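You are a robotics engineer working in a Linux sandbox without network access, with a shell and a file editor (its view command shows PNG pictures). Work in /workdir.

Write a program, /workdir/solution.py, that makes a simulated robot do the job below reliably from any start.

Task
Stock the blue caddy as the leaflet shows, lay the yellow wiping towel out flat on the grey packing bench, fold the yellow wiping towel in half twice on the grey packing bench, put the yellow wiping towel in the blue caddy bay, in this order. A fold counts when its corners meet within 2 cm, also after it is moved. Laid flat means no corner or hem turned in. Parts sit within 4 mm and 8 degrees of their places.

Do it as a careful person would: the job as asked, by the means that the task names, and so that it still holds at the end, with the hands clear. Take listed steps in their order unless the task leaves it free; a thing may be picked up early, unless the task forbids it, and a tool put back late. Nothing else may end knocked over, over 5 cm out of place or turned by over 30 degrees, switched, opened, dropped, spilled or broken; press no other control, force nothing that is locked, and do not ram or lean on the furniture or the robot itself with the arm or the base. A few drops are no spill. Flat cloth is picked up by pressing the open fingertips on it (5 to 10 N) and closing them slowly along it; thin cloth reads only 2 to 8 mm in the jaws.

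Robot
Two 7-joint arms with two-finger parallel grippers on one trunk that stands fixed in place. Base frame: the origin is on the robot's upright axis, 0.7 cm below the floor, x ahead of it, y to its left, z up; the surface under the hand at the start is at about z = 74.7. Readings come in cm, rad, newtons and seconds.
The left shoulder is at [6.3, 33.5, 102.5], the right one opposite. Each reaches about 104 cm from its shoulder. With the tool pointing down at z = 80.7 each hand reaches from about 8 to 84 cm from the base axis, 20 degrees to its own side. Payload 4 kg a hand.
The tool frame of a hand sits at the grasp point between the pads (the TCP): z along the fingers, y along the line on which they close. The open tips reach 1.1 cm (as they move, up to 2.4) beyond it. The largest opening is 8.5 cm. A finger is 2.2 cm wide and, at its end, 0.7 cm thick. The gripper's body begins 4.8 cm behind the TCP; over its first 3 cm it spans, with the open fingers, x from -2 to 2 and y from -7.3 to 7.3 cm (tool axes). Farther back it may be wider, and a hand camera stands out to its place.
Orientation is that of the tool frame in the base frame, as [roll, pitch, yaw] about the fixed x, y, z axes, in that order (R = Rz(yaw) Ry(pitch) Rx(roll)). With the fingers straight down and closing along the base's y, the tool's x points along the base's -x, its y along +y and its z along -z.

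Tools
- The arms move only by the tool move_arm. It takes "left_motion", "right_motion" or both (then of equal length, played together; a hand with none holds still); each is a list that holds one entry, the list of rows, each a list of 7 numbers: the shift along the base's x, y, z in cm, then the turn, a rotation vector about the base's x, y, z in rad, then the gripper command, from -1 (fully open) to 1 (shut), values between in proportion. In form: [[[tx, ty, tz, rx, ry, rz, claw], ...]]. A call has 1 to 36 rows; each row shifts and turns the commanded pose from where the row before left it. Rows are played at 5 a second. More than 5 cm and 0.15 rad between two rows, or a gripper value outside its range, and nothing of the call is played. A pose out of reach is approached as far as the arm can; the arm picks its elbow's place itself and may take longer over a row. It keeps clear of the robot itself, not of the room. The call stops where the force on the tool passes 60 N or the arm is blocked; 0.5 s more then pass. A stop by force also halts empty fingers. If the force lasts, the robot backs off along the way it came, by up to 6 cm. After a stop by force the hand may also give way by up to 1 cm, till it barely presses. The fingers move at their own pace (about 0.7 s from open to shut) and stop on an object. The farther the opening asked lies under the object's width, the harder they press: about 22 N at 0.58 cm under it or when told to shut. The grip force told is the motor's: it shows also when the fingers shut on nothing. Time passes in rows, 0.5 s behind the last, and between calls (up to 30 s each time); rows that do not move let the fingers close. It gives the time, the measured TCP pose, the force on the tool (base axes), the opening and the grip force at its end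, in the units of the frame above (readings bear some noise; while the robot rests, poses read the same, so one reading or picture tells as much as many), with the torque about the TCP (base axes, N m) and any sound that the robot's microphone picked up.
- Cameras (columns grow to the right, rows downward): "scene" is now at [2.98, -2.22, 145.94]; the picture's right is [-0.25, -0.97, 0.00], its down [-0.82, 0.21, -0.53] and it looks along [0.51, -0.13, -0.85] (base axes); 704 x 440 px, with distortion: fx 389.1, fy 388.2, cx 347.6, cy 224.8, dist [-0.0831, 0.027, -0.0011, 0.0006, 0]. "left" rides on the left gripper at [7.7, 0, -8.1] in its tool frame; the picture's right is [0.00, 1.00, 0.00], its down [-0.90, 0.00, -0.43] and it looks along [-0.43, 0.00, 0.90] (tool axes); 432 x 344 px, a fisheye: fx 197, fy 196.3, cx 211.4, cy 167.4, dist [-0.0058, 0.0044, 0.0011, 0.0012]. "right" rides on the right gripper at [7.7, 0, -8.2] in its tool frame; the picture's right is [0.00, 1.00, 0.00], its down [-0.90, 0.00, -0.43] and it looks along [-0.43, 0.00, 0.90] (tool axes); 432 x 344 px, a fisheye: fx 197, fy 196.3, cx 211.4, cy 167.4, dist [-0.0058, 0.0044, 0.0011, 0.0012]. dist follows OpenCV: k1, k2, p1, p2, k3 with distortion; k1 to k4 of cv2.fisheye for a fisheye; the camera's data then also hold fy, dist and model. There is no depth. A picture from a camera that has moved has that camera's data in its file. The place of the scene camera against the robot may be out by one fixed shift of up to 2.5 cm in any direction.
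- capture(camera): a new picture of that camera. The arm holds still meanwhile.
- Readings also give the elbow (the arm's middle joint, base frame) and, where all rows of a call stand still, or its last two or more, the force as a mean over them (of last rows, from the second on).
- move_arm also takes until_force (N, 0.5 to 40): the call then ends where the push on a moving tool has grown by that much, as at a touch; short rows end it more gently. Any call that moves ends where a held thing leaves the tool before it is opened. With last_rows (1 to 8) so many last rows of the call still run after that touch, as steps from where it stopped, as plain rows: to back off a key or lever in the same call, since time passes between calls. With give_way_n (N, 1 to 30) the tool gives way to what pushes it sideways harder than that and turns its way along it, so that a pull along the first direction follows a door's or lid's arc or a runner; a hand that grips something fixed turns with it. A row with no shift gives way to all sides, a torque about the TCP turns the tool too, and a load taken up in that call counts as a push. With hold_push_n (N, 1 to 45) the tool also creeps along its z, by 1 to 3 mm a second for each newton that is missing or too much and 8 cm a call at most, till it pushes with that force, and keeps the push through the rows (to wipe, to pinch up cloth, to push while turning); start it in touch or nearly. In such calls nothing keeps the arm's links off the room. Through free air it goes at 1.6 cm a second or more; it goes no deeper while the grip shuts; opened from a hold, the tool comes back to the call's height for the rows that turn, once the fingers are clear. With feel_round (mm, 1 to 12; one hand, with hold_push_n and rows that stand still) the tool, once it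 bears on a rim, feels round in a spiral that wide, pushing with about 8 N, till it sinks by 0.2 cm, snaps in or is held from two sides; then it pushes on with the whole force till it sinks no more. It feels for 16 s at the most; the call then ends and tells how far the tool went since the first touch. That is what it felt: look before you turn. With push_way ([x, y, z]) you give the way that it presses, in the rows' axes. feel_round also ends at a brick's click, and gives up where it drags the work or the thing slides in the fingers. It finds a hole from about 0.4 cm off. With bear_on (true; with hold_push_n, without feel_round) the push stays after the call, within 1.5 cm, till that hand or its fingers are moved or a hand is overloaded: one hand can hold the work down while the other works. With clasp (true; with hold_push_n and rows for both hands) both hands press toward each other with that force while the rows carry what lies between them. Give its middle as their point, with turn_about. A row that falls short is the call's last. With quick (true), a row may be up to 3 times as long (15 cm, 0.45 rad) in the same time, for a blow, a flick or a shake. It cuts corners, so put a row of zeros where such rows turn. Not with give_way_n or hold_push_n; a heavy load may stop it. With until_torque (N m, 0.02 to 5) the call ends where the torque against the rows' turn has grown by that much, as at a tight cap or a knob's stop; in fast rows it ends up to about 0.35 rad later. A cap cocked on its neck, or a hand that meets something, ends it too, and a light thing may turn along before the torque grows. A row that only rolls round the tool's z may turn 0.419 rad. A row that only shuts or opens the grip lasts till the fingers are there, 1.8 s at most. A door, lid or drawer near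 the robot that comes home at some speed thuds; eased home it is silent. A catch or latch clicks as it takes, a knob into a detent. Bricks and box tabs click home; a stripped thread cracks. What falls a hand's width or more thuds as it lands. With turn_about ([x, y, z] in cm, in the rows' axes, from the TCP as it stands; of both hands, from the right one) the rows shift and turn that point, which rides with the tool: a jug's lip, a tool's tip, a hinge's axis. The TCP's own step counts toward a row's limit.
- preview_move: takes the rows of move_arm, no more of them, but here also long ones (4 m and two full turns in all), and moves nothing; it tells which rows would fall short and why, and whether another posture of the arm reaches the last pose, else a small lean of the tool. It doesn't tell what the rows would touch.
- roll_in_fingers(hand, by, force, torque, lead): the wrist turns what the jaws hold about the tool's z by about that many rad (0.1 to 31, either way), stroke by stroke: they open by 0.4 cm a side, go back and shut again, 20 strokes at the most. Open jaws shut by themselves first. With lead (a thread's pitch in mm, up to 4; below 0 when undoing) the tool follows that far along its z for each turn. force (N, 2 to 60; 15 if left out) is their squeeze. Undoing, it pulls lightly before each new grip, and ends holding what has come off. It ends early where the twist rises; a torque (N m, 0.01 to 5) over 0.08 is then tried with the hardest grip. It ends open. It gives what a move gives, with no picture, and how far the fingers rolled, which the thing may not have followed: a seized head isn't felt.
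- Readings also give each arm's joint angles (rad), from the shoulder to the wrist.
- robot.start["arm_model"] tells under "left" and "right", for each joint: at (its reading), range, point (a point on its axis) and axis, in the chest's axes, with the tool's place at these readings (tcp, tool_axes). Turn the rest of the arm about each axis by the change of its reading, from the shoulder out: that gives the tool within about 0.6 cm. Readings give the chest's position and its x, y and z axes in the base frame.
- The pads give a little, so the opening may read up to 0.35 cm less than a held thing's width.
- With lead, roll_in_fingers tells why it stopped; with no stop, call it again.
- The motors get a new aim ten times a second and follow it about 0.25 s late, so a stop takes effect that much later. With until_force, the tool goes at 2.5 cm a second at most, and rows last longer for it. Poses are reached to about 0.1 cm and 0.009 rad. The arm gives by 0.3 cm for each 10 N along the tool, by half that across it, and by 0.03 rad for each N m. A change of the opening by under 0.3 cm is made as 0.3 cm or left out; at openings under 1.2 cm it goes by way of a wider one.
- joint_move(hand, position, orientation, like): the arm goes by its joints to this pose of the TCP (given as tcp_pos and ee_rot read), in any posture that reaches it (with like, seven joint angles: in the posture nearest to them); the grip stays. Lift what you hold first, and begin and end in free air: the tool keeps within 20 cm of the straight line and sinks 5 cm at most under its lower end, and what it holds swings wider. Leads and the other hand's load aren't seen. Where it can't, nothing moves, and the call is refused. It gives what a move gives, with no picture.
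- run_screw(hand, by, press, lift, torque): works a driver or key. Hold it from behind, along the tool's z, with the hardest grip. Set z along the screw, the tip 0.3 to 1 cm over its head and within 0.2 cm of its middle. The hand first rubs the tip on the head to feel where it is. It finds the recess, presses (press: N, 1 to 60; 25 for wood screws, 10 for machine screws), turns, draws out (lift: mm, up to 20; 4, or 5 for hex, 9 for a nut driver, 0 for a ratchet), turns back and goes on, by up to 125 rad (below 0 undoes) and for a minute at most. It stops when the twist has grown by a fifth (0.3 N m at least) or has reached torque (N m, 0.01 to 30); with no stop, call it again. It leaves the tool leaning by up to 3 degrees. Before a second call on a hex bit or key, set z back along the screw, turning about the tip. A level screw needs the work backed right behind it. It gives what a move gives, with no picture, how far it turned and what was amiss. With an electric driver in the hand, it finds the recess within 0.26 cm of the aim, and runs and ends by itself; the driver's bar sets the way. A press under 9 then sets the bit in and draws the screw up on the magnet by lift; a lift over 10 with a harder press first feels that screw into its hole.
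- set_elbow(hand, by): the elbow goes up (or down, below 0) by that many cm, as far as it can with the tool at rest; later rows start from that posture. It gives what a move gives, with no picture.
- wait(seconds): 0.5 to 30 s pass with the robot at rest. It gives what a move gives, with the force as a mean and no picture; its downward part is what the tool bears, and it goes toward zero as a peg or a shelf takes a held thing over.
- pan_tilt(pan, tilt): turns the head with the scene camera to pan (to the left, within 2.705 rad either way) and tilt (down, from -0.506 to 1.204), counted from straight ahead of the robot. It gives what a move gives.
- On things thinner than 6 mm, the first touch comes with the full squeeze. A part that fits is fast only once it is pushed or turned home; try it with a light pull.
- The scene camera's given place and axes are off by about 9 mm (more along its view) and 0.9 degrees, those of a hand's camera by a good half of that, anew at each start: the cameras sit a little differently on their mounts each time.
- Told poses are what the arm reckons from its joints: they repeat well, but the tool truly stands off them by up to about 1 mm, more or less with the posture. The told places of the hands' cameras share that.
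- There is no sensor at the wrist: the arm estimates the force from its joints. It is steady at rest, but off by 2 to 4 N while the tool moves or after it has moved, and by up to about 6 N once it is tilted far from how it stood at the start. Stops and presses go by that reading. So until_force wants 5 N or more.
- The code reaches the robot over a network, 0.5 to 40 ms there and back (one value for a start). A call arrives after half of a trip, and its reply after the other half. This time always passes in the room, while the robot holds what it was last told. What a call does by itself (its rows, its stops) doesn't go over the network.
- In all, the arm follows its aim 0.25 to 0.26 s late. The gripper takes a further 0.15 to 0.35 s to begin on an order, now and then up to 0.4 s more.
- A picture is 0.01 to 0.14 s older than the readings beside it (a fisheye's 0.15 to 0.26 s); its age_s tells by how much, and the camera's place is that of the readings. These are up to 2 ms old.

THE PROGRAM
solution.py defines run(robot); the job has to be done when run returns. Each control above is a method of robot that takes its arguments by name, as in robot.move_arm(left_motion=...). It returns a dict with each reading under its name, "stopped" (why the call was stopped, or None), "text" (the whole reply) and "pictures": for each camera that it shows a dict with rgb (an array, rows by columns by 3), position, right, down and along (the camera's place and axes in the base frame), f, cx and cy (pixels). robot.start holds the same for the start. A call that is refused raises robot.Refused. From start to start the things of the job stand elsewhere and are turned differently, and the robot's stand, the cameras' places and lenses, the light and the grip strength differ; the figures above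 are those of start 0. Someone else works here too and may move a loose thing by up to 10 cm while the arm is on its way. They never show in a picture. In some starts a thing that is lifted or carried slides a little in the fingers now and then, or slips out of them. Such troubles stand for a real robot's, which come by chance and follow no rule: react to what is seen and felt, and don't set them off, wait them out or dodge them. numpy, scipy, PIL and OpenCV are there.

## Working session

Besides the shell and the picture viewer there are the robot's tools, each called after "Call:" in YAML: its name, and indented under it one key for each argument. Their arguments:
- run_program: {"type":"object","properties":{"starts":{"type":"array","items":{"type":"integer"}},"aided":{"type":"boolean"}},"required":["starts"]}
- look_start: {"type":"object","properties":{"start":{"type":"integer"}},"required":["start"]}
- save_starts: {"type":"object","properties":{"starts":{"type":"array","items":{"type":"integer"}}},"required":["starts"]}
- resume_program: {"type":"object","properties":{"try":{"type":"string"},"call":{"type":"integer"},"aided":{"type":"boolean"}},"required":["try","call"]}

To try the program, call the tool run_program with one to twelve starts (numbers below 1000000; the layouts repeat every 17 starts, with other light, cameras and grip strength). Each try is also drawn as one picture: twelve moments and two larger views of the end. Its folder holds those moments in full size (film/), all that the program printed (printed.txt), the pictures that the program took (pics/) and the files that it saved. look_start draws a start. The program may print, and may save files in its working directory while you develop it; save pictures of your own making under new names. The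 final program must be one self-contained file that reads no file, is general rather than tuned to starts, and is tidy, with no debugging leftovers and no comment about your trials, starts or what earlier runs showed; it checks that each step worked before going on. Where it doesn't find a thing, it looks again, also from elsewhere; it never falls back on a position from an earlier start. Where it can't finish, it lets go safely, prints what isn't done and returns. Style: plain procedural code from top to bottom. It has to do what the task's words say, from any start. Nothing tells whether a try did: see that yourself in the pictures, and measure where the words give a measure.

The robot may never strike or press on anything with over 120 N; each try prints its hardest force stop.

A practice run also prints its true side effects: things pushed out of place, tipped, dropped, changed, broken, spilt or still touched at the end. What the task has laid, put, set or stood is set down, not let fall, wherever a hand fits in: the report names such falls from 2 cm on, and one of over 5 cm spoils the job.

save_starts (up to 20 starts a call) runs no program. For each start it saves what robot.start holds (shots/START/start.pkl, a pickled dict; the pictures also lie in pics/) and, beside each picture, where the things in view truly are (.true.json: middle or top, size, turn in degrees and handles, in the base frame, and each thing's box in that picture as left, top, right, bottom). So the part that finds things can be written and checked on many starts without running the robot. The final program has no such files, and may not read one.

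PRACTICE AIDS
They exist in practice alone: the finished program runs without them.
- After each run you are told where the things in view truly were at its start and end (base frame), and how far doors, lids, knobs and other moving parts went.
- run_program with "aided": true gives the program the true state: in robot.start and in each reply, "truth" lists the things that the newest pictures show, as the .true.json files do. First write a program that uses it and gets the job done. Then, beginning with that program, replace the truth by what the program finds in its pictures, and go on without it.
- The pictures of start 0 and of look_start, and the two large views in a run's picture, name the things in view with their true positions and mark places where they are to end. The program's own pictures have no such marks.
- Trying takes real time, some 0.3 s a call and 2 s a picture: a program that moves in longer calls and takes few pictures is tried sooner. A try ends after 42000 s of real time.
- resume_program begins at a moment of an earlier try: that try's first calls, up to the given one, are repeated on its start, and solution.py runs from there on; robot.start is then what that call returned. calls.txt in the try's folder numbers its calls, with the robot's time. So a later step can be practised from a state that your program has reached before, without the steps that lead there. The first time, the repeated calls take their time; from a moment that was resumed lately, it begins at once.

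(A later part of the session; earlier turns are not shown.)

```bash
cd /workdir; cat src/p8c_fold.py src/p9_run.py
```

```text
# -------------------------------------------------------- folding the towel

GREATEST_GAP, FOLDED_HEIGHT = 2.0, 1.4

# Strokes that smooth the folded towel: the gap between its corners that calls for each, and where
# it begins, as a share of the way from the crease to the corners.
BENCH_STROKES = (1.85, 0.32), (1.85, 0.13), (2.0, 0.32)
BAY_STROKES = (1.4, 0.13), (1.4, 0.32), (1.8, 0.13), (1.8, 0.32)


def crease_tracks(ends, end, side, tip):
    """Tracks that lift the towel by the left and right end of a crease and lay it down doubled, open to the left.

    On the way it turns to the left (side 1) or right (-1).  Pinching a little askew sets the upper
    half forward by half of what it gains as the inner one in the next fold.
    """
    start, yaw, end_yaw = np.mean(ends, 0), np.degrees(heading(ends[0] - ends[1])) - 90, 90 * side
    yaw, drop, tracks = end_yaw + (yaw - end_yaw + 180) % 360 - 180, 14.0, {}
    for hand, sign in zip(HANDS, (1, -1)):
        offset = vec(0, sign * (length(ends[0] - ends[1]) / 2 - 1.6), 0)
        lay = laying(end + facing(end_yaw) @ offset, facing(end_yaw), 90, drop, 5, 1.4)
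        lift = (yaw, 10, 0), (yaw, 0, drop + 5), ((yaw + end_yaw) / 2, 0, drop + 6)
        tracks[hand] = [(start + facing(turned) @ offset + height * UP, facing(turned + askew))
                        for turned, askew, height in lift]
        tracks[hand] += [(lay[0][0] + 2 * UP, lay[0][1])]
        tracks[hand] += [(point, axes @ turn([0, -side * tip * share, 0]))
                         for (point, axes), share in zip(lay, (0, 0, 0.3, 0.9, 1))]
    return tracks


def fold_first(outline):
    """Fold the flat towel so that it lies lengthwise before the robot."""
    corners, options = four_corners(outline), []
    middles = (corners + np.roll(corners, 1, 0)) / 2
    for k, side, tip in itertools.product(range(4), (1, -1), (0.6, 0.3, 0.0)):
        ends = middles[[k, k - 2]]
        ahead = np.cross(unit(ends[0] - ends[1]), UP)
        turning = abs(wrapped(side * np.pi / 2 - heading(ahead)))
        if turning < 2.4 and ahead[0] > -0.7:
            tracks = crease_tracks(ends + 0.2 * side * ahead, S["site"] - [0, 7, 0], side, tip)
            options.append((turning - 0.1 * side - tip, tracks))
    tracks = pinch([tracks for _, tracks in sorted(options, key=lambda option: option[0])], AT_MIDDLE)
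    carry(tracks, 1, 5, step=1.6, rest=5)
    carry(tracks, 5, step=1.3)
    release(HANDS)


def fold_second(outline):
    """Lay the near end of the doubled towel on its far end, and wipe down the hem that this turns back."""
    near_left, near_right, far_right, far_left = named_corners(outline)
    axes, tracks = yawed(heading(far_left + far_right - near_left - near_right)), {}
    for hand, near, far, inset in (("left", near_left, far_left, -2.3), ("right", near_right, far_right, 2.3)):
        start, end = near + axes @ vec(6.0, inset, 0), far + axes @ vec(-5.7, inset, 0)
        tracks[hand] = [(start + share * (end - start) + height * UP, axes)
                        for share, height in ((0, 0), (0.12, 5), (0.45, 9.5), (0.75, 7), (1, 2.5), (1.35, 2.5))]
    carry(pinch([tracks], AT_END), 1, -1, step=1.3)
    wipe({hand: track[-2] for hand, track in tracks.items()},
         [(0, 2.5, 2), (-1, 2.7, 4)] + [(-3.5, 3.2, 7)] * 4 + [(4.5, 3.0, 7)])


def stow(outline):
    """Draw the folded towel by its last crease over the caddy's rim; hung up, its layers would shift.

    It follows the hand like a trailer, turning about a place near its other end.
    """
    left, right = named_corners(outline)[:2]
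    axes, trailer = yawed(heading(right - left) + np.pi / 2), 12.0
    point = (left + right) / 2 + 3.4 * axes[:, 0]
    pivot, lined_up = point + trailer * axes[:, 0], on_caddy([BAY_MIDDLE, -CADDY_HALF[1] - 21, 0])
    first, last = heading(axes[:, 0]), S["caddy"][2] - np.pi / 2
    towing = heading(pivot - lined_up + 3 * axes[:, 0])
    track = [(point, axes)]
    for about, yaws in ((pivot, (first, towing)), (lined_up, np.linspace(towing, last, 5))):
        track += [(about - trailer * yawed(yaw)[:, 0] + 2.2 * UP, yawed(yaw)) for yaw in yaws]
    over_rim = (-16, 6.5, 0.6), (-11, 7, 0.7), (-5, 6.5, 0.8), (1, 4.5, 1), (7.2, 2.8, 1), (6.8, 2.6, 0)
    options = [{"left": track + [(on_caddy([BAY_MIDDLE, y, z]), yawed(last) @ turn([0, tip * share, 0]))
                                 for y, z, share in over_rim]} for tip in (0.6, 0.3, 0.0)]
    carry(pinch(options, AT_END), 1, step=1.4)
    release(["left"], 3.4)


def is_folded(outline, times, slack=2.0):
    """Whether an outline is that of the towel folded in half once, lengthwise, or twice."""
    corners = named_corners(outline)
    sides, due = length(corners - np.roll(corners, 1, 0)), TOWEL / vec(times, 2, times, 2)
    return np.abs(sides - due).max() < slack and abs(area(outline) / due[0] / due[1] - 0.98) < 0.055 * slack


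def in_bay(outline):
    x, y, _ = own_axes(outline, S["caddy"]).T
    return max(x.max() - INSERT_FRONT, -x.min() - CADDY_HALF[0], np.abs(y).max() - CADDY_HALF[1]) < 0.3


def neaten(outline, degrees, strokes):
    """Stroke rucks out of the folded towel's top layer; returns its outline and the gap between its corners.

    In the bay the lowest layer stays put, so an outline that creeps onward hides that layer's corner.
    """
    gap, lowest = corner_gap(outline, degrees), named_corners(outline, degrees)[3] - 0.6 * flat_way(degrees)
    for limit, share in strokes:
        if gap > limit:
            near, _, right, corner = named_corners(outline, degrees)
            across = unit(right - corner)
            try:
                smooth_out(near + share * (corner - near) + 3.6 * across, corner + 2 * across)
            except Trouble:
                put_down_towel()
            outline = see_towel(outline.mean(0))
            gap = corner_gap(outline, degrees)
            overhang = (named_corners(outline, degrees)[3] - lowest) @ flat_way(degrees)
            if in_bay(outline) and overhang > 1.6:
                return outline, max(gap, overhang)
    return outline, gap


def attempt(step, outline, fits):
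    """Do a step with the towel; after trouble it is tried again while the towel's outline still fits it."""
    for _ in range(4):
        try:
            step(outline)
            break
        except Trouble as trouble:
            print(f"towel: {trouble}; looking again")
            put_down_towel()
            outline = see_towel(outline.mean(0))
            if not fits(outline):
                break
    park("right")


def fold_and_stow(outline, strict):
    """Fold the flat towel and put it in the bay; returns what is amiss, if anything, and where its corners are."""
    attempt(fold_first, outline, is_flat)
    outline = see_towel(S["site"] + 0.6 * UP)
    if not is_folded(outline, 1):
        return "its first fold is not even", outline, 0
    attempt(fold_second, outline, lambda seen: is_folded(seen, 1))
    outline, gap = see_towel(S["site"] + [TOWEL / 4, 0, FOLDED_HEIGHT]), np.inf
    if is_folded(outline, 2):
        outline, gap = neaten(outline, 0, BENCH_STROKES)
    if gap > (GREATEST_GAP if strict else TOWEL):
        return "its second fold is not even", outline, 0
    attempt(stow, outline, lambda seen: is_folded(seen, 2) and not in_bay(seen))
    outline, gap = see_towel(on_caddy([BAY_MIDDLE, 0, CADDY_FLOOR + FOLDED_HEIGHT])), np.inf
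    if in_bay(outline) and is_folded(outline, 2, slack=3.2):
        outline, gap = neaten(outline, -90, BAY_STROKES)
    if gap > GREATEST_GAP or not in_bay(outline):
        return "it does not lie evenly folded in the bay", outline, -90
    return None, outline, -90


def unfold(outline, degrees):
    """Hang the folded towel up by its top corner, far left for someone who looks toward degrees, and lay it down."""
    near, _, right, corner = named_corners(outline, degrees)
    inward = unit(near - corner) + unit(right - corner)
    starts = [by_corner(corner + depth * inward, inward, hem) for depth in (0.8, 1.8) for hem in (-1, 1)]
    turn_over(starts + edge_places(outline, 0), AT_TOP)


def do_towel():
    """Lay the towel out, fold it and stow it, beginning anew if the result is not good."""
    for tries_left in (3, 2, 1, 0):
        amiss, outline, degrees = fold_and_stow(lay_out(), strict=tries_left > 0)
        if not amiss:
            return
        if not tries_left:
            raise Trouble(f"the towel is not in order: {amiss}")
        print(f"towel: {amiss}; beginning anew")
        attempt(lambda seen: unfold(seen, degrees), outline, lambda seen: is_folded(seen, 2))


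# ------------------------------------------------------------------ the job

def begin(robot):
    S.clear()
    S.update(robot=robot, reading=robot.start, origin=vec(0, 0, NOMINAL_BENCH_HEIGHT), axes=np.eye(3),
             mount={camera: np.zeros(6) for camera in HANDS + ("scene",)}, jaws={hand: WIDEST for hand in HANDS},
             caddy=np.zeros(3), stand=None, parts={}, stocked=[], doubted=[], fallen=set(), hold=None, clouds={},
             wall=999.0, front=-999.0, back=999.0, heaps=[], laundry=np.zeros((0, 3)), pinched={},
             arms={hand: {key: np.array(value, float) for key, value in robot.start["arm_model"][hand].items()}
                   for hand in HANDS})


def find_bearings():
    """Fix the bench frame and the cameras' mounts; this is begun anew if the caddy is moved meanwhile."""
    find_caddy()
    S["wall"] = CADDY_HALF[1] + 2 * STAND_HALF[1] + 5  # till it is measured: just beyond the stand
    for _ in range(3):
        with contextlib.suppress(Trouble):
            park("right")
            if measure_frame():
                park("left")
                if aim_head():
                    return
        rise("left")
        raise_elbows()
    raise Trouble("the caddy cannot be measured")


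def run(robot):
    begin(robot)
    try:
        find_bearings()
        survey()
        for name in HOLES:
            stock_part(name)
        choose_site()
        do_towel()
        print("The caddy is stocked, and the towel lies folded in its bay.")
    except Trouble as trouble:
        undone = [f"stocking the {name}" for name in HOLES if name not in S["stocked"]]
        print(f"Stopped, as {trouble}.  Not done: {', '.join(undone + ['folding and stowing the towel'])}.")
    with contextlib.suppress(Trouble):
        if S["stand"] is not None:
            put_down_towel()
```

```bash
cd /workdir; cat src/p7_towel.py src/p8a_handle.py
```

```text
# --------------------------------------------------------- seeing the towel

TOWEL, CELL = 33.6, 0.2


def outlines(views, colour, height):
    """Outlines (anticlockwise, points CELL apart, largest first) of what has a colour in every view that sees it."""
    corner = vec(S["front"] - 10, -85, height)
    ground = corner + grid(np.arange(0, 80, CELL), np.arange(0, 110, CELL), [0])[:, :, 0]
    agreed, seen_at_all = np.ones(ground.shape[:2], np.float32), False
    for view in views:
        pixels = project(view, ground.astype(np.float32))
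        seen = in_sight(view, pixels)
        agreed = np.where(seen, np.minimum(agreed, sample(colour_map(view, colour), pixels)), agreed)
        seen_at_all = seen_at_all | seen
    mask = (cv2.GaussianBlur(agreed * seen_at_all, (0, 0), 0.8) > 0.5).astype(np.uint8)
    found = []
    for contour in sorted(cv2.findContours(mask, cv2.RETR_EXTERNAL, cv2.CHAIN_APPROX_NONE)[0], key=cv2.contourArea):
        if cv2.contourArea(contour) * CELL ** 2 > 60:
            cells = cv2.approxPolyDP(contour, 0.7, True)[:, 0, ::-1]
            points = corner + CELL * np.c_[cells, np.zeros(len(cells))][[*range(len(cells)), 0]]
            along = np.r_[0, np.cumsum(length(np.diff(points, axis=0)))]
            found.insert(0, np.transpose([np.interp(np.arange(0, along[-1], CELL), along, c) for c in points.T]))
    return found


def area(outline):
    return cv2.contourArea(outline[:, :2].astype(np.float32))


def corner_angles(outline, span):
    """At each point of an outline, the inner angle in degrees between the points span before and after."""
    ahead, behind = (np.roll(outline, -k * round(span / CELL), 0) - outline for k in (1, -1))
    return np.degrees(heading(behind.T) - heading(ahead.T)) % 360


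def corners_of(outline):
    """The outline's tips as (how unlike a flat corner, place, way inward), the best first."""
    angles = np.array([corner_angles(outline, span) for span in (1.4, 2.6, 4.0)])
    mean, reach = angles.mean(0), round(3 / CELL)
    tips = (mean < 140) & (mean <= np.min([np.roll(mean, k) for k in range(-reach, reach + 1)], 0))
    inward = unit(unit(np.roll(outline, reach, 0) - outline) + unit(np.roll(outline, -reach, 0) - outline))
    unlike = np.abs(angles - [[100], [95], [93]]).mean(0)
    return sorted([(unlike[k], outline[k] * [1, 1, 0], inward[k]) for k in np.flatnonzero(tips)], key=lambda c: c[0])


def four_corners(outline):
    """The corners (anticlockwise) of a roughly oblong outline, from the run of its sides near each."""
    box = np.c_[cv2.boxPoints(cv2.minAreaRect(outline[:, :2].astype(np.float32))), np.zeros(4)]
    corners = []
    for k, corner in enumerate(box):
        axes = unit([box[(k + 1) % 4] - corner, box[k - 1] - corner])
        local, lines = (outline - corner) @ axes.T, []
        for along, off in (local.T, local.T[::-1]):
            near = (along > off + 1.5) & (along < 10) & (off < 4)
            lines.append(np.polyfit(along[near], off[near], 1) if near.sum() > 15 else (0, 0))
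        corners.append(corner + np.linalg.solve([[-lines[0][0], 1], [1, -lines[1][0]]], np.array(lines)[:, 1]) @ axes)
    return np.array(corners)


def named_corners(outline, degrees=0):
    """The near left, near right, far right and far left corner for someone who looks toward degrees."""
    corners = four_corners(outline)
    return np.roll(corners, -np.argmin((corners + np.roll(corners, -1, 0)) @ flat_way(degrees)), 0)


def views_of(middle):
    """Pictures of a place on the bench, by the left hand from above and by the head."""
    for back, left, yaw in ((13, 2, 170), (10, 5, 155), (5, 5, 135)):
        views = tour([(middle[0] - back, middle[1] + left, 25, yaw, -15)])
        if views:
            break
    park("left")
    return views + [look("scene")]


def see_laundry(views):
    """Note where other cloth lies on the caddy's right; returns its outlines."""
    heaps = [heap for heap in outlines(views, "blue", 0.3) if heap[:, 1].mean() < S["caddy"][1] - CADDY_HALF[1] - 12]
    S["laundry"] = np.vstack([S["laundry"]] + [heap[::2] for heap in heaps])
    return heaps


def see_towel(middle):
    """The outline of the towel, which is expected round a place and as high as that."""
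    for offset in ((0, 0, 0), (0, 18, 0), (15, 0, 0)):
        views = views_of(middle + offset)
        see_laundry(views)
        found = outlines(views, "towel", max(middle[2], 0.3))
        if found:
            S["towel"] = found[0]
            return found[0]
    raise Trouble("the towel is not to be seen")


def corner_view(corner, outward):
    """A close picture of a corner by the left hand, from above and a little from outside."""
    camera = corner + 3.0 * unit(outward)
    set_jaws(["left"], WIDEST)
    for aside in (0, -30, 30, -60, 60, -90, 90, -120, 120):
        yaw = np.degrees(heading(outward)) + aside
        views = tour([(*(camera - 7.7 * flat_way(yaw))[:2], 11, yaw + 180, 0)])
        if views:
            rise("left")
            return views[0]
    return views_of(corner)[0]


def layer_corners(view, corner, axes):
    """The layers' corners that show near the folded towel's open corner, from which its hems run along two axes.

    They are the tips of its outline, and the innermost place from which two edges run like hems.
    """
    cell, hems = 0.05, []
    plane = corner + grid(*[np.arange(-3, 8, cell)] * 2) @ axes
    pixels = project(view, plane)
    hidden = ~in_sight(view, pixels)
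    cloth = ((sample(colour_map(view, "towel"), pixels) > 0.5) | hidden).astype(np.uint8)
    for k, axis in enumerate(axes):
        edge = edge_strength(view, *project_edges(view, plane, axis)) * ~hidden * cv2.dilate(cloth, np.ones((7, 7)))
        edge = cv2.dilate(cv2.blur(np.moveaxis(edge, k, 0), (1, 9)), np.ones((1, 5)))
        hems.append(np.moveaxis(cv2.blur(edge, (1, 50), anchor=(0, 0)), 0, k))
    merit = np.minimum(np.minimum(*hems), 0.4) * (length(plane - corner) < 6.5) + 0.02 * plane @ axes.sum(0)
    cells = np.vstack(cv2.findContours(cloth, cv2.RETR_EXTERNAL, cv2.CHAIN_APPROX_NONE)[0] or [[[(0, 0)]]])[:, 0]
    outline = plane[cells[:, 1], cells[:, 0]]
    tips = (corner_angles(outline, 0.5 * CELL / cell) < 135) & (length(outline - corner) < 5)
    tips &= (cells.min(1) > 0) & ~hidden[cells[:, 1], cells[:, 0]]
    return np.vstack([outline[tips], plane.reshape(-1, 3)[merit.argmax()] - 0.25 * axes.sum(0)])


def corner_gap(outline, degrees):
    """How far apart the corners of the folded towel are; they lie far left for someone who looks toward degrees."""
    near, _, right, corner = named_corners(outline, degrees) + (outline[0, 2] + 0.6) * UP
    axes = unit([near - corner, right - corner])
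    corners = layer_corners(corner_view(corner, -axes.sum(0)), corner, axes)
    return length(corners[:, None] - corners).max()


def choose_site():
    """Find room for the open towel on the bench, right of the caddy and clear of other laundry."""
    views = views_of(vec(0, -30, 0))
    refit_caddy(views)
    caddy = on_caddy(grid(np.linspace(-1, 1, 12) * CADDY_HALF[0], [-CADDY_HALF[1]], [0]).reshape(-1, 3))
    circles = [cv2.minEnclosingCircle(heap[:, :2].astype(np.float32)) for heap in see_laundry(views)]
    S["heaps"] = [(vec(*middle, 0), radius - 1.5) for middle, radius in circles]
    others, options = S["laundry"], []
    for x in S["front"] + TOWEL / 2 + np.arange(2.5, 12):
        left = caddy[np.abs(caddy[:, 0] - x) < TOWEL / 2 + 2, 1].min()
        right = others[np.abs(others[:, 0] - x) < TOWEL / 2, 1].max(initial=left - TOWEL - 6)
        options.append((min(left - right, TOWEL + 1) - 0.1 * x, x, min((left + right) / 2, left - TOWEL / 2 - 1.0)))
    S["site"] = vec(*max(options)[1:], 0)


# ------------------------------------------------------- handling the towel
# A track is a list of (point, axes) for a pinched place of the towel; the jaws
# close along the first of the axes.  A kind of pinch is the opening that it
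# begins with, whether one finger stays put, whether it is to take the top layer
# alone, and by how many degrees the jaws may be askew.

NO_LAYER, ONE_LAYER = 0.15, 0.72
ASKEW = 0, 12, -12, 25, -25
AT_CORNER = 4.4, True, True, ASKEW
AT_TOP = 3.3, True, True, ASKEW
AT_HEM = 5.0, False, False, ASKEW
AT_MIDDLE = 5.0, False, False, (0,)
AT_END = 5.8, True, False, (0,)
STROKE = 8.0, True, False, ASKEW


def facing(degrees):
    return yawed(np.radians(degrees))


def track_poses(hand, grip, track):
    """Tool poses along a track; grip is the tool's orientation in the track's axes."""
    return [tip_pose(hand, point, axes @ grip) for point, axes in track]


def approach(track, kind):
    """A track, preceded by the way down of the open hand."""
    (point, axes), (width, one_sided) = track[0], kind[:2]
    return [(point - one_sided * width / 2 * axes[:, 0] + height * UP, axes) for height in (14, 0)] + track


def follow(hand, track, kind, grip):
    """Where the arm is at each step if the hand pinches with a grip and follows a track; None if it cannot."""
    holding = hand in S["pinched"]
    if not holding:
        p, R = track_poses(hand, grip, approach(track, kind)[1:2])[0]
        x, y, _ = ((S["laundry"] - p - tip_reach(0.0) * R[:, 2]) @ yawed(heading(R[:, 1]))).T
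        if abs(R[2, 1]) > 0.03 or np.any(beyond(np.abs(x) - kind[0] / 2, np.abs(y) - PAD) < 1.5):
            return None
    poses = track_poses(hand, grip, track[:1] * 2 + track if holding else approach(track, kind))
    poses += withdrawal(hand, *poses[-1])
    lifted = [(p + 1.2 * UP, R) for p, R in poses]
    if holding:
        q, ease = joint_angles(hand), path_ease(hand, joint_angles(hand), poses) + 0.5
    elif min(hand_room(lifted[:2], kind[0]), hand_room(lifted[2:], 2.5)) < 0.6:
        return None
    else:
        q, ease = best_posture(hand, poses)
    if ease < 0.5:
        return None
    balls = []
    for p, R in poses:
        solved = solve_arm(hand, q, p, R)
        q = q if solved is None else solved
        balls.append(arm_balls(hand, q))
    return balls


def plan_pinch(tracks, kind):
    """Grips with which the hands can follow tracks without meeting each other, or None; a hand that holds keeps its."""
    options = itertools.product(kind[3], range(-48, 49, 8), (90, 270), sorted(tracks))
    options = sorted(options, key=lambda o: (2 * abs(o[0]) + abs(o[1])) * (2 if o[3] == "left" else 1))
    grips, found = [(hand, grip) for hand, grip in S["pinched"].items() if hand in tracks], []
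    grips += [(hand, tool_down(skew + flip, lean)) for skew, lean, flip, hand in options if hand not in S["pinched"]]
    for hand, grip in grips:
        balls = follow(hand, tracks[hand], kind, grip)
        if balls is None:
            continue
        if len(tracks) == 1 and ball_room(balls[:3], other_arm(hand)) > 1:
            return {hand: grip}
        for other, other_grip, other_balls in found:
            if other != hand and ball_room(balls, other_balls) > 1.5:
                return {hand: grip, other: other_grip}
        found.append((hand, grip, balls))
    return None


def sweep(hands, push, width, one_sided):
    """Bear on the cloth with the fingertips and go slowly to an opening, in stages that renew the push."""
    for hand in hands:
        shift_hand(hand, -UP * pose(hand)[0][2], step=0.25, until_force=6)
    first, places = S["jaws"][hand], {hand: pose(hand)[0] for hand in hands}
    stages = np.linspace(first, width, int(abs(width - first) / 1.9) + 2)
    for before, after in zip(stages, stages[1:]):
        paths, widths = {}, [before] * 3 + list(np.linspace(before, after, 5))
        for hand in hands:
            p, R = pose(hand)
            start, way = vec(*places[hand][:2], p[2]), one_sided * R @ S["pinched"][hand][0]
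            paths[hand] = [(start + (first - was) / 2 * way, R, to) for was, to in zip(widths, widths[1:] + [after])]
        with contextlib.suppress(Slip):
            glide(paths, rest=1, hold_push_n=push, push_way=[0, 0, -1])
    command("move_arm", **{hand + "_motion": [[[0] * 6 + [1 - 2 * width / WIDEST]] * 2] for hand in hands})


def check_unmoved(hand):
    """Make sure, with a hand's camera, that the towel still lies where it was seen; it is not doubted twice running."""
    if "towel" in S["doubted"]:
        S["doubted"].remove("towel")
        return
    view, outline = look(hand), S["towel"][::5]
    inward = np.cross(UP, unit(np.roll(outline, -1, 0) - np.roll(outline, 1, 0)))
    in_front = np.sum(inward * (outline - camera_pose(view)[0]), 1) > 0
    shifts = grid(np.arange(-10, 11), np.arange(-10, 11), [0]).reshape(-1, 1, 3)
    inside, seen = colour_at([view], outline + 1.2 * inward + shifts, "towel")
    outside, _ = colour_at([view], (outline - 1.5 * inward)[in_front] + shifts, "towel")
    misses = (np.sum((seen > 0) & (inside < 0.3), 1) + np.sum(outside > 0.7, 1)) / (seen.sum(1) + 20)
    if misses[len(shifts) // 2] > misses.min() + 0.2:
        S["doubted"].append("towel")
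        raise Trouble("the towel is no longer where it was")


def thin_out(hand):
    """Grip a pinched ridge higher and higher, till the layers inside it are left out."""
    p, R = pose(hand)
    for height in (1.4, 1.8, 2.15, 2.5):
        if opening(hand) > ONE_LAYER:
            with contextlib.suppress(Slip):
                glide({hand: [(*pose(hand), 2.0)] * 3 + [(p + height * UP, R)] * 2})
            set_jaws([hand], 0.0, 0.0)


def pinch(options, kind):
    """Pinch up the towel at the beginning of the first set of tracks that the hands can follow; returns that set."""
    for tracks in options:
        grips = plan_pinch(tracks, kind)
        if grips:
            break
    else:
        raise NoWay("the towel cannot be reached there")
    width, one_sided, top_alone, _ = kind
    hands = [hand for hand in tracks if hand not in S["pinched"]]
    poses = {hand: track_poses(hand, grips[hand], approach(tracks[hand], kind)) for hand in hands}
    set_jaws(hands, width)
    for hand in hands:
        travel(hand, poses[hand])
    if not S["pinched"]:
        check_unmoved(hands[0])
    S["pinched"].update(grips)
    glide({hand: [(poses[hand][1][0] + 3.0 * UP, poses[hand][1][1])] for hand in hands}, step=3.0, rest=1)
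    sweep(hands, 8, 0.0, one_sided)
    for hand in hands:
        if top_alone:
            thin_out(hand)
        if opening(hand) < NO_LAYER:
            raise Trouble(f"the {hand} hand did not get the towel")
    return tracks


def carry(tracks, first=0, last=None, step=2.0, rest=0):
    """Move the pinched places of the towel along a part of their tracks."""
    glide({hand: track_poses(hand, S["pinched"][hand], tracks[hand][first:last]) for hand in tracks}, step, rest)
    if any(opening(hand) < NO_LAYER for hand in tracks):
        raise Slip("the towel slipped out of the fingers")


def withdrawal(hand, p, R):
    """Poses on which a hand draws its fingers off the cloth and rises, bringing its jaws level."""
    level = turn(unit(np.cross(UP, R[:, 1])) * np.arctan2(R[2, 1], length(R[:2, 1]))) @ R
    return [(p - 3.5 * R[:, 2], R), tip_pose(hand, (p - 3.5 * R[:, 2]) * [1, 1, 0] + 17 * UP, level)]


def release(hands, width=4.0, push=0.0):
    """Let go of the towel; to smooth ridges out, the fingers may bear on it with a push while they open."""
    if push:
        sweep(hands, push, width, True)
    paths, rises = {}, {}
    for hand in hands:
        p, R = pose(hand)
        raised = p + UP * abs(R[2, 1]) * (width - opening(hand)) / 2
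        back, up = withdrawal(hand, raised, R)
        paths[hand] = [(p, R, max(width / 2, S["jaws"][hand])), ((p + raised) / 2, R, width)] + [(raised, R)] * 3 + [back]
        rises[hand] = [up]
        del S["pinched"][hand]
    glide(paths, step=1.0)
    glide(rises)


def smooth_out(point, toward):
    """Pin the towel at a point with one finger of the left hand, and stroke it with the other toward a second point."""
    track = [(point, yawed(heading(point - toward)))]
    grips = plan_pinch({"left": track}, STROKE)
    if not grips:
        raise NoWay("the towel cannot be reached there")
    poses = track_poses("left", grips["left"], approach(track, STROKE))
    set_jaws(["left"], 1.3)
    travel("left", poses)
    S["pinched"].update(grips)
    glide({"left": [(poses[2][0] + 4.5 * UP, poses[2][1])]}, step=3.0, rest=1)
    release(["left"], STROKE[0], push=8)


def wipe(ends, stroke):
    """Let go at the ends of tracks and stroke on from there; the rear finger goes by (ahead, height, opening)."""
    paths = {hand: [] for hand in ends}
    for hand, (end, axes) in ends.items():
        grip = S["pinched"].pop(hand)
        for ahead, height, width in stroke:
            p, R = tip_pose(hand, (end + (ahead + width / 2) * axes[:, 0]) * [1, 1, 0] + height * UP, axes @ grip)
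            p += width / 2 * (R @ grip[0] - axes[:, 0]) + (tip_reach(0) - tip_reach(width)) * R[:, 2]
            paths[hand].append((p + 0.75 * abs(R[2, 1]) * UP, R, width))
    glide(paths, step=0.8, rest=1)
    glide({hand: withdrawal(hand, *pose(hand)) for hand in ends})


def put_down_towel():
    """After trouble: lay what the hands hold of the towel on the bench, and take them up."""
    low = [hand for hand in S["pinched"] if opening(hand) < NO_LAYER or pose(hand)[0][2] < 7]
    for hand in sorted(HANDS, key=lambda hand: hand not in low):
        with contextlib.suppress(Trouble):
            if hand in low:
                release([hand], 5.0)
        with contextlib.suppress(Trouble):
            if hand not in S["pinched"]:
                park(hand)
    paths, places = {}, {hand: pose(hand)[0] for hand in S["pinched"]}
    for hand, p in places.items():
        slack = S["site"] + 0.8 * (p - np.mean(list(places.values()), 0)) * [1, 1, 0]
        paths[hand] = [tip_pose(hand, slack + offset, pose(hand)[1]) for offset in ((8, 0, p[2]), (-10, 0, 4))]
    if paths:
        with contextlib.suppress(Trouble):
            glide(paths, step=2.0)
        with contextlib.suppress(Trouble):
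            release(list(paths))


def laying(end, axes, degrees, drop, drag, end_height=0.9):
    """A track that lays down cloth which hangs by drop, and drags it, so that it stretches from end toward degrees."""
    way = drop + drag
    return [(end + distance * flat_way(degrees) + max(height, end_height) * UP, axes) for distance, height in
            ((way + 1.5, drop + 3), (way, drop), (0.5 * way, 0.5 * drop), (0.17 * way, 0.12 * drop), (0, 0))]


def by_corner(place, inward, hem):
    """Where to pinch by a corner, sweeping along its hem to the left (1) or right (-1) of the way inward."""
    axes = yawed(heading(inward) + hem * np.pi / 4)
    return place + axes @ vec(AT_CORNER[0] + 1.2, -1.3 * hem, 0), axes
```

```bash
cd /workdir; cat dev/cl.py; cat dev/off.py; cat dev/harness.py; cat dev/traces.py; ls runs | tail -30
```

```text
# python3 dev/cl.py RUN:n,n ... : raw crops round the true open corner, true corners marked
exec(open('/workdir/dev/off.py').read())
W=int(os.environ.get('W',380)); ims=[]
for a in sys.argv[1:]:
    r,ns=a.split(':')
    for n in ns.split(','):
        v=load(r,int(n)); raw=np.clip(v['rgb'][:,:,::-1]*150,0,255).astype('u1'); t=v['truth'].get('yellow wiping towel')
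        c=to_bench(t['own_corners']); c=c[np.argsort(c[:,2])]; m=c.mean(0); d=length(camera_pose(v)[0]-m); Z=197*float(os.environ.get('Z',11))/d
        u,w=project(v,m); k=W/Z; M=np.array([[k,0,W/2-k*u],[0,k,W/2-k*w]])
        im=cv2.warpAffine(raw,M,(W,W),flags=cv2.INTER_CUBIC); cv2.putText(im,r[:3]+'/'+r.split('start')[-1]+':'+n+' d%.0f'%d,(3,14),0,.45,(0,0,255),1)
        for i,q in enumerate(project(v,c)): cv2.circle(im,tuple(int(x) for x in M@[*q,1]),2,[(255,0,0),(0,160,0),(0,0,255),(255,0,255)][i],-1)
        ims.append(im)
mont(ims,min(len(ims),int(os.environ.get('C',4))))
# offline helpers: load the solution's parts and old exploration pictures
import sys,glob,pickle,os,time,json
sys.path[:0]=['/workdir','/workdir/dev']
exec(compile(''.join(open(f).read() for f in sorted(glob.glob('/workdir/src/p*.py'))),'/workdir/build.py','exec'))
open('/workdir/build.py','w').write(''.join(open(f).read() for f in sorted(glob.glob('/workdir/src/p*.py'))))
from mont import mont
from tab import truth as start_truth
np.set_printoptions(precision=2,suppress=True,linewidth=170)
def true_frame(st):
    c=start_truth(st)['blue call-out caddy']
    S.update(origin=vec(*c['centre'][:2],c['foot_top_z'][0]),axes=yawed(np.radians(c['yaw']+90)),mount={k:np.zeros(6) for k in ('left','right','scene')})
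def old_view(f):
    p=pickle.load(open(f,'rb')); r={}
    for h in HANDS:
        r[h+'_tcp_pos']=p['tool'][h][0]; r[h+'_ee_rot']=Rotation.from_matrix(p['tool'][h][1]).as_euler('xyz'); r[h+'_grip_width']=p['width'][h]
    S['reading']=r
    return make_view(p['cam'],p)
def bgr(view,k=1,mask=True):
    im=np.clip(view['rgb'][:,:,::-1]*150,0,255).astype('u1')
    im=cv2.resize(im,None,fx=k,fy=k,interpolation=cv2.INTER_CUBIC)
    if mask: cv2.drawContours(im,cv2.findContours(cv2.resize(view['clear'].astype('u1'),None,fx=k,fy=k,interpolation=0),cv2.RETR_LIST,2)[0],-1,(0,160,0),1)
    return im
def dots(im,px,k=1,c=(255,0,255),r=0):
    for u in np.reshape(px,(-1,2)):
        if np.abs(u).max()<5000: cv2.circle(im,tuple(np.round((u+.5)*k-.5).astype(int).tolist()),r,c,-1)
NAMES={'hydrometer':'bulb hydrometer','water bottle':'top-up water bottle','grease tub':'terminal grease tub','soda bottle':'soda wash bottle','minus adapter':'minus post adapter','plus adapter':'plus post adapter','fuse tube':'spare fuse tube','brush':'terminal brush'}
def cal_frame(st):
    true_frame(st); y=pickle.load(open('/workdir/dev/cal.pkl','rb'))[st]
    S['origin']=S['origin']+S['axes']@y[:3]; S['axes']=S['axes']@yawed(y[3]); S['mount']['left']=y[4:]
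def true_feet(st):
    T=start_truth(st); return {n:to_bench([*T[m]['centre'][:2],T[m]['foot_top_z'][0]]) for n,m in NAMES.items()}
class Fake:
    def __init__(s,st): s.start=pickle.load(open(f'/workdir/shots/{st}/start.pkl','rb'))
    def capture(s,camera): return s.start
def rundir(r): return glob.glob('/workdir/runs/'+r+'*')[0] if not os.path.isdir('/workdir/runs/'+r) else '/workdir/runs/'+r
def load(r,n,state=True):
    cam,p,st,tr=pickle.load(open(rundir(r)+'/v%03d.pkl'%n,'rb')); p['rgb']=cv2.imdecode(p['rgb'],1)
    keep=dict(S); S.update(st); S.setdefault('clouds',{}); v=make_view(cam,p); v['n']=n; v['truth']={t['name']:t for t in tr or []}; v['raw']=p['rgb']
    if not state: S.update(keep)
    return v
def staged(st):
    "state of a start with the caddy stocked and both hands parked"
    begin(Fake(st)); true_frame(st); S['reading']=dict(S['reading'])
    S.update(wall=32.6,front=-20.4,back=39.2,stand=vec(-.5,21.2,0),stocked=list(HOLES),site=vec(-1.6,-29.3,0),heaps=[(vec(4,-60.8,0),13.3)])
    S['parts']={n:(seat(n),UP) for n in HOLES}; S['laundry']=np.load('/workdir/dev/laundry.npy'); S['site']=vec(-1.1,-29,0)
    for h,p in (('left',(vec(-6,10,30),tool_down(150))),('right',(to_bench([48,-42,S['origin'][2]+34]),S['axes'].T@tool_down(170)))):
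        S['reading'][h+'_joint angles']=best_posture(h,[p])[0]
def RR(a): return '(%.0f,%.0f)'%((np.degrees(heading(a[:,1]))-90)%360,np.degrees(np.arctan2(-a[2,0],-a[2,2])))

# ===== development harness (not part of the final program) =====
import pickle as _pk, time as _time, os as _os, copy as _copy, traceback as _tb, builtins as _bi, json as _json
np.set_printoptions(precision=2,suppress=True,linewidth=200)
_D={'n':0,'pic':0,'truth':{}}
_NAMES={'hydrometer':'bulb hydrometer','water bottle':'top-up water bottle','grease tub':'terminal grease tub','soda bottle':'soda wash bottle','minus adapter':'minus post adapter','plus adapter':'plus post adapter','fuse tube':'spare fuse tube','brush':'terminal brush'}
def _fmt(a):
    if isinstance(a,(float,np.floating)): return f'{a:.2f}'
    if isinstance(a,(tuple,list)): return '('+' '.join(_fmt(b) for b in a)+')'
    if isinstance(a,dict): return 'view%s'%a.get('n') if 'rgb' in a else '{'+' '.join(f'{k}:{_fmt(v)}' for k,v in a.items())+'}'
    if isinstance(a,np.ndarray) and a.shape==(3,3): return 'R(%.0f,%.0f,%.0f)'%(np.degrees(heading(a[:,1]))-90,np.degrees(np.arctan2(a[2,0]*-1,-a[2,2])),np.degrees(np.arcsin(a[2,1].clip(-1,1))))
    if isinstance(a,np.ndarray) and a.size>16: return 'arr%s'%(a.shape,)
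    if callable(a): return a.__name__
    return ' '.join(str(a).split())
def log(*a):
    if 'f' not in _D: _D['f']=open('log.txt','w')
    _bi.print(*[_fmt(x) for x in a],file=_D['f'],flush=True)
def print(*a): log('PRINT',*a); _bi.print(*a)
def _state(): return _copy.deepcopy({k:v for k,v in S.items() if k not in('robot','clouds')})
def true_part(name):
    t=_D['truth'].get(_NAMES[name])
    return None if t is None else (to_bench(t['centre']),t['tilt'],t['yaw'])
class _Robot:
    def __init__(s,r): s.r=r; s.start=r.start; s.Refused=r.Refused
    def __getattr__(s,name):
        def f(**k):
            _D['n']+=1
            if _D['n']>_D.get('limit',1150) or _time.time()-_D.setdefault('t0',_time.time())>_D.get('real',7800): raise RuntimeError('dev limit')
            try: r=getattr(s.r,name)(**k)
            except s.Refused as e: log('!! REFUSED',_D['n'],name,str(e)); raise
            if name=='capture':
                _D['truth'].update({t['name']:t for t in r.get('truth') or []}); _D['last_truth']=r.get('truth'); return r
            hands=[h for h in HANDS if h+'_motion' in k or k.get('hand')==h]
            old=S['reading']; S['reading']=r
            log('   #%d'%_D['n'],name[:5],'t%.0f'%r['time_s'],*[x for h in hands for x in (h[0],*pose(h),'F',np.round(r[h+'_wrist_force']).astype(int),'w',opening(h),'q3',joint_angles(h)[2],'ey',to_bench(r[h+'_elbow'])[1])],{a:b for a,b in k.items() if a.startswith(('until','hold','feel','give'))} or '')
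            S['reading']=old
            x=[l for l in r['text'].split('\n') if not l.startswith(('time_s','left_','right_','chest','head pan','taken','left joints allow','right joints allow','stops so far')) and 'as was asked' not in l]
            if x: log('!! NOTE',_D['n'],' | '.join(x))
            return r
        return f
_make_view=make_view
def make_view(camera,picture):
    _D['pic']+=1; v=_make_view(camera,picture); v['n']=_D['pic']
    p=dict(picture); p['rgb']=cv2.imencode('.png',p['rgb'])[1]
    _pk.dump((camera,p,_state(),_D.get('last_truth')),open('v%03d.pkl'%_D['pic'],'wb')); log('   #%d pic'%_D['n'],_D['pic'],camera)
    return v
def _trace(name,args=9,mark=False):
    if name not in globals(): return
    g=globals()[name]
    def f(*a,**k):
        t=_time.process_time()
        if mark:
            log('>>',name,*a[:args],'at call',_D['n']); _pk.dump(_state(),open('ck%d.pkl'%_D['n'],'wb'))
        try: r=g(*a,**k)
        except Trouble as e: log('!! TROUBLE in',name,str(e)); raise
        log(' =',name,*a[:args],'->',r,'[%.1fs]'%(_time.process_time()-t)); return r
    f.__name__=name; globals()[name]=f
exec(open('/workdir/dev/traces.py').read())
_run=globals().get('dev_run') or run
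def run(robot):
    try: _run(_Robot(robot))
    except Exception as e: log('!! CRASH',_tb.format_exc()[-900:]); _bi.print('CRASH',repr(e)[:100])
def resume(robot,folder,call):
    S.clear(); S.update(_pk.load(open(f'/workdir/runs/{folder}/ck{call}.pkl','rb')),robot=robot,clouds={}); _D['n']=call
    if 'left_tcp_pos' in robot.start: S['reading']=robot.start
for _n,_a in (('search_part',1),('measure_frame',0),('aim_head',0),('pick_up',1),('insert',1),('is_seated',1),('transfer',1)): _trace(_n,_a)
for _n in ('stock_part','survey'): _trace(_n,1,True)
_rc=refit_caddy
def refit_caddy(v):
    r=_rc(v); log(' = caddy',r,S['caddy']); return r
_mb=measure_bench
def measure_bench(v): _mb(v); log('BENCH',S['wall'],S['front'],S['back'],S['stand'])
_fp=fit_part
def fit_part(*a,**k): _D['fit']=r=_fp(*a,**k); return r
_ch=check_hold
def check_hold(name,*a):
    hold=S['hold']; r=_ch(name,*a); p,R=pose('left'); t=true_part(name); new=S['hold']
    log('HOLD',name[:5],r,'dfoot',R@(new[0]-hold[0]),'dax',(R@(new[1]-hold[1]))[:2],*(['Terr',t[0]-p-R@(new[0]+new[1]*part_height(name)/2),t[1]] if t else []),'w',opening('left'),'pic',_D['pic']-1); return r
_pt=plan_transfer
def plan_transfer(name,ends):
    t=_time.process_time(); r=_pt(name,ends); log('PLAN',name[:5],S['parts'].get(name),'true',true_part(name),'hold',r[0],'to',r[1],r[2][1][1],r[2][-2][1],'%.0fs'%(_time.process_time()-t)); return r
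_is=is_seated
def is_seated(name):
    _D['fit']=None; r=_is(name); t=true_part(name); f=_D['fit']
    if f: log('SEAT',name[:5],r,f[0]-seat(name),f[1][:2],f[2],*(['T',t[0]-seat(name)-UP*part_height(name)/2,t[1]] if t else []))
    return r
def mark(): pass
def tw(tag=''):
    t={t['name']:t for t in _D.get('last_truth') or []}.get('yellow wiping towel')
    if t:
        c=to_bench(t['own_corners']); d=length((c[:,None]-c)[...,:2]); g=d.max() if d.max()<20 else min(max(d[0,1],d[2,3]),max(d[0,3],d[1,2]))
        log('TW',tag,_D['pic'],' '.join('(%.1f %.1f %.1f)'%tuple(q) for q in c),'open',t['lies_open'],'top %.1f'%(t['top_z']-S['origin'][2]),'GAP %.1f'%g if g<8 and tag=='see' else '')
_carry=carry
def carry(*a,**k):
    _carry(*a,**k)
    if _D.get('film'): look('scene'); tw('carry')
_st=see_towel
def see_towel(*a,**k): r=_st(*a,**k); tw('see'); log('QUAD',area(r),' '.join('(%.1f %.1f)'%tuple(q[:2]) for q in four_corners(r))); return r
for _n in ('mark','trail','spread','turn_over','fold_first','fold_second','stow'): _trace(_n,0,True)
_trace('plan_pinch',0)
_pinch=pinch
def pinch(*a,**k):
    try: return _pinch(*a,**k)
    finally:
        if _D.get('film'):
            for h in S['pinched']: look(h)
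            tw('pinch')
def tc():
    look('scene'); tw('tc'); return np.array([to_bench(q)*[1,1,0] for q in _D['truth']['yellow wiping towel']['own_corners']])
def prep(robot):
    begin(robot); find_caddy(); park("right"); measure_frame(); park("left"); aim_head()
    S.update(wall=32.6,front=-20.4,back=39.2,stand=vec(-.5,21.2,0),stocked=list(HOLES),parts={n:(seat(n),UP) for n in HOLES})
    choose_site(); log('SITE',S['site'],S['heaps'])
_co=corners_of
def corners_of(o): r=_co(o); log('TIPS',' '.join('%.0f(%.0f %.0f %.0f°)'%(a,*p[:2],np.degrees(heading(w))) for a,p,w in r)); return r
_sw=sweep
def sweep(hands,push,width,*a):
    _sw(hands,push,width,*a)
    if not width: log('RES pinch',*[x for h in hands for x in (h[0],opening(h))])
def res(tag,yaw=0):
    if 'yellow wiping towel' not in _D['truth']: return
    c=to_bench(_D['truth']['yellow wiping towel']['own_corners'])
    if tag=='f1':
        i=np.argsort(c[:,0]); n,f=i[:2],i[2:]
        hems=[(a,b) for a in f for b in n if (a-b)%2]
        if len(hems)!=2: log('RES f1 ??',c); _D['order']=[0,1,2,3]; return
        lo,up=sorted(hems,key=lambda h:c[h[0],2]+c[h[1],2]); _D['order']=[lo[0],up[0],up[1],lo[1]]; c=c[_D['order']]
        log('RES f1 far (%.1f %.1f) near (%.1f %.1f)'%(*(c[1]-c[0])[:2],*(c[2]-c[3])[:2]))
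    else:
        c=c[_D['order']]@facing(yaw); log('RES',tag,*[a+'('+' '.join('%.1f'%v for v in (c[1:,k]-c[0,k] if k<2 else c[3:,2]))+')' for k,a in enumerate('xyz')],'GAP %.1f'%length((c[:,None]-c)[...,:2]).max())
_isf=is_folded
def is_folded(o,times,*a,**k):
    r=_isf(o,times,*a,**k)
    if times==1 and r: res('f1')
    if not r: log('RES notfolded',times)
    return r
_cg=corner_gap
def corner_gap(o,deg):
    r=_cg(o,deg); log('CLOSE',_D['pic'])
    if 'order' in _D and 'yellow wiping towel' in _D['truth']: res('%s%d est%.1f'%('B' if deg else 'b',_D['pic'],r),deg)
    else: log('RES est%.1f'%r)
    return r
for _n in ('unfold','do_towel'): _trace(_n,0,True)
def pop():
    import fcntl
    with open('/workdir/dev/queue.txt','r+') as f:
        fcntl.flock(f,fcntl.LOCK_EX); L=f.read().strip().split('\n'); f.seek(0); f.truncate(); f.write('\n'.join(L[1:]))
    log('RES',L[0]); return L[0]
061_start130
061_start131
061_start132
061_start133
061_start134
061_start135
061_start136
061_start137
061_start138
061_start139
062_start131
062_start14
062_start21
062_start3
062_start40
062_start8
063_start138
063_start140
063_start141
063_start142
063_start143
063_start144
063_start145
063_start146
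063_start147
063_start148
063_start149
063_start150
064_start143
065_start138
```

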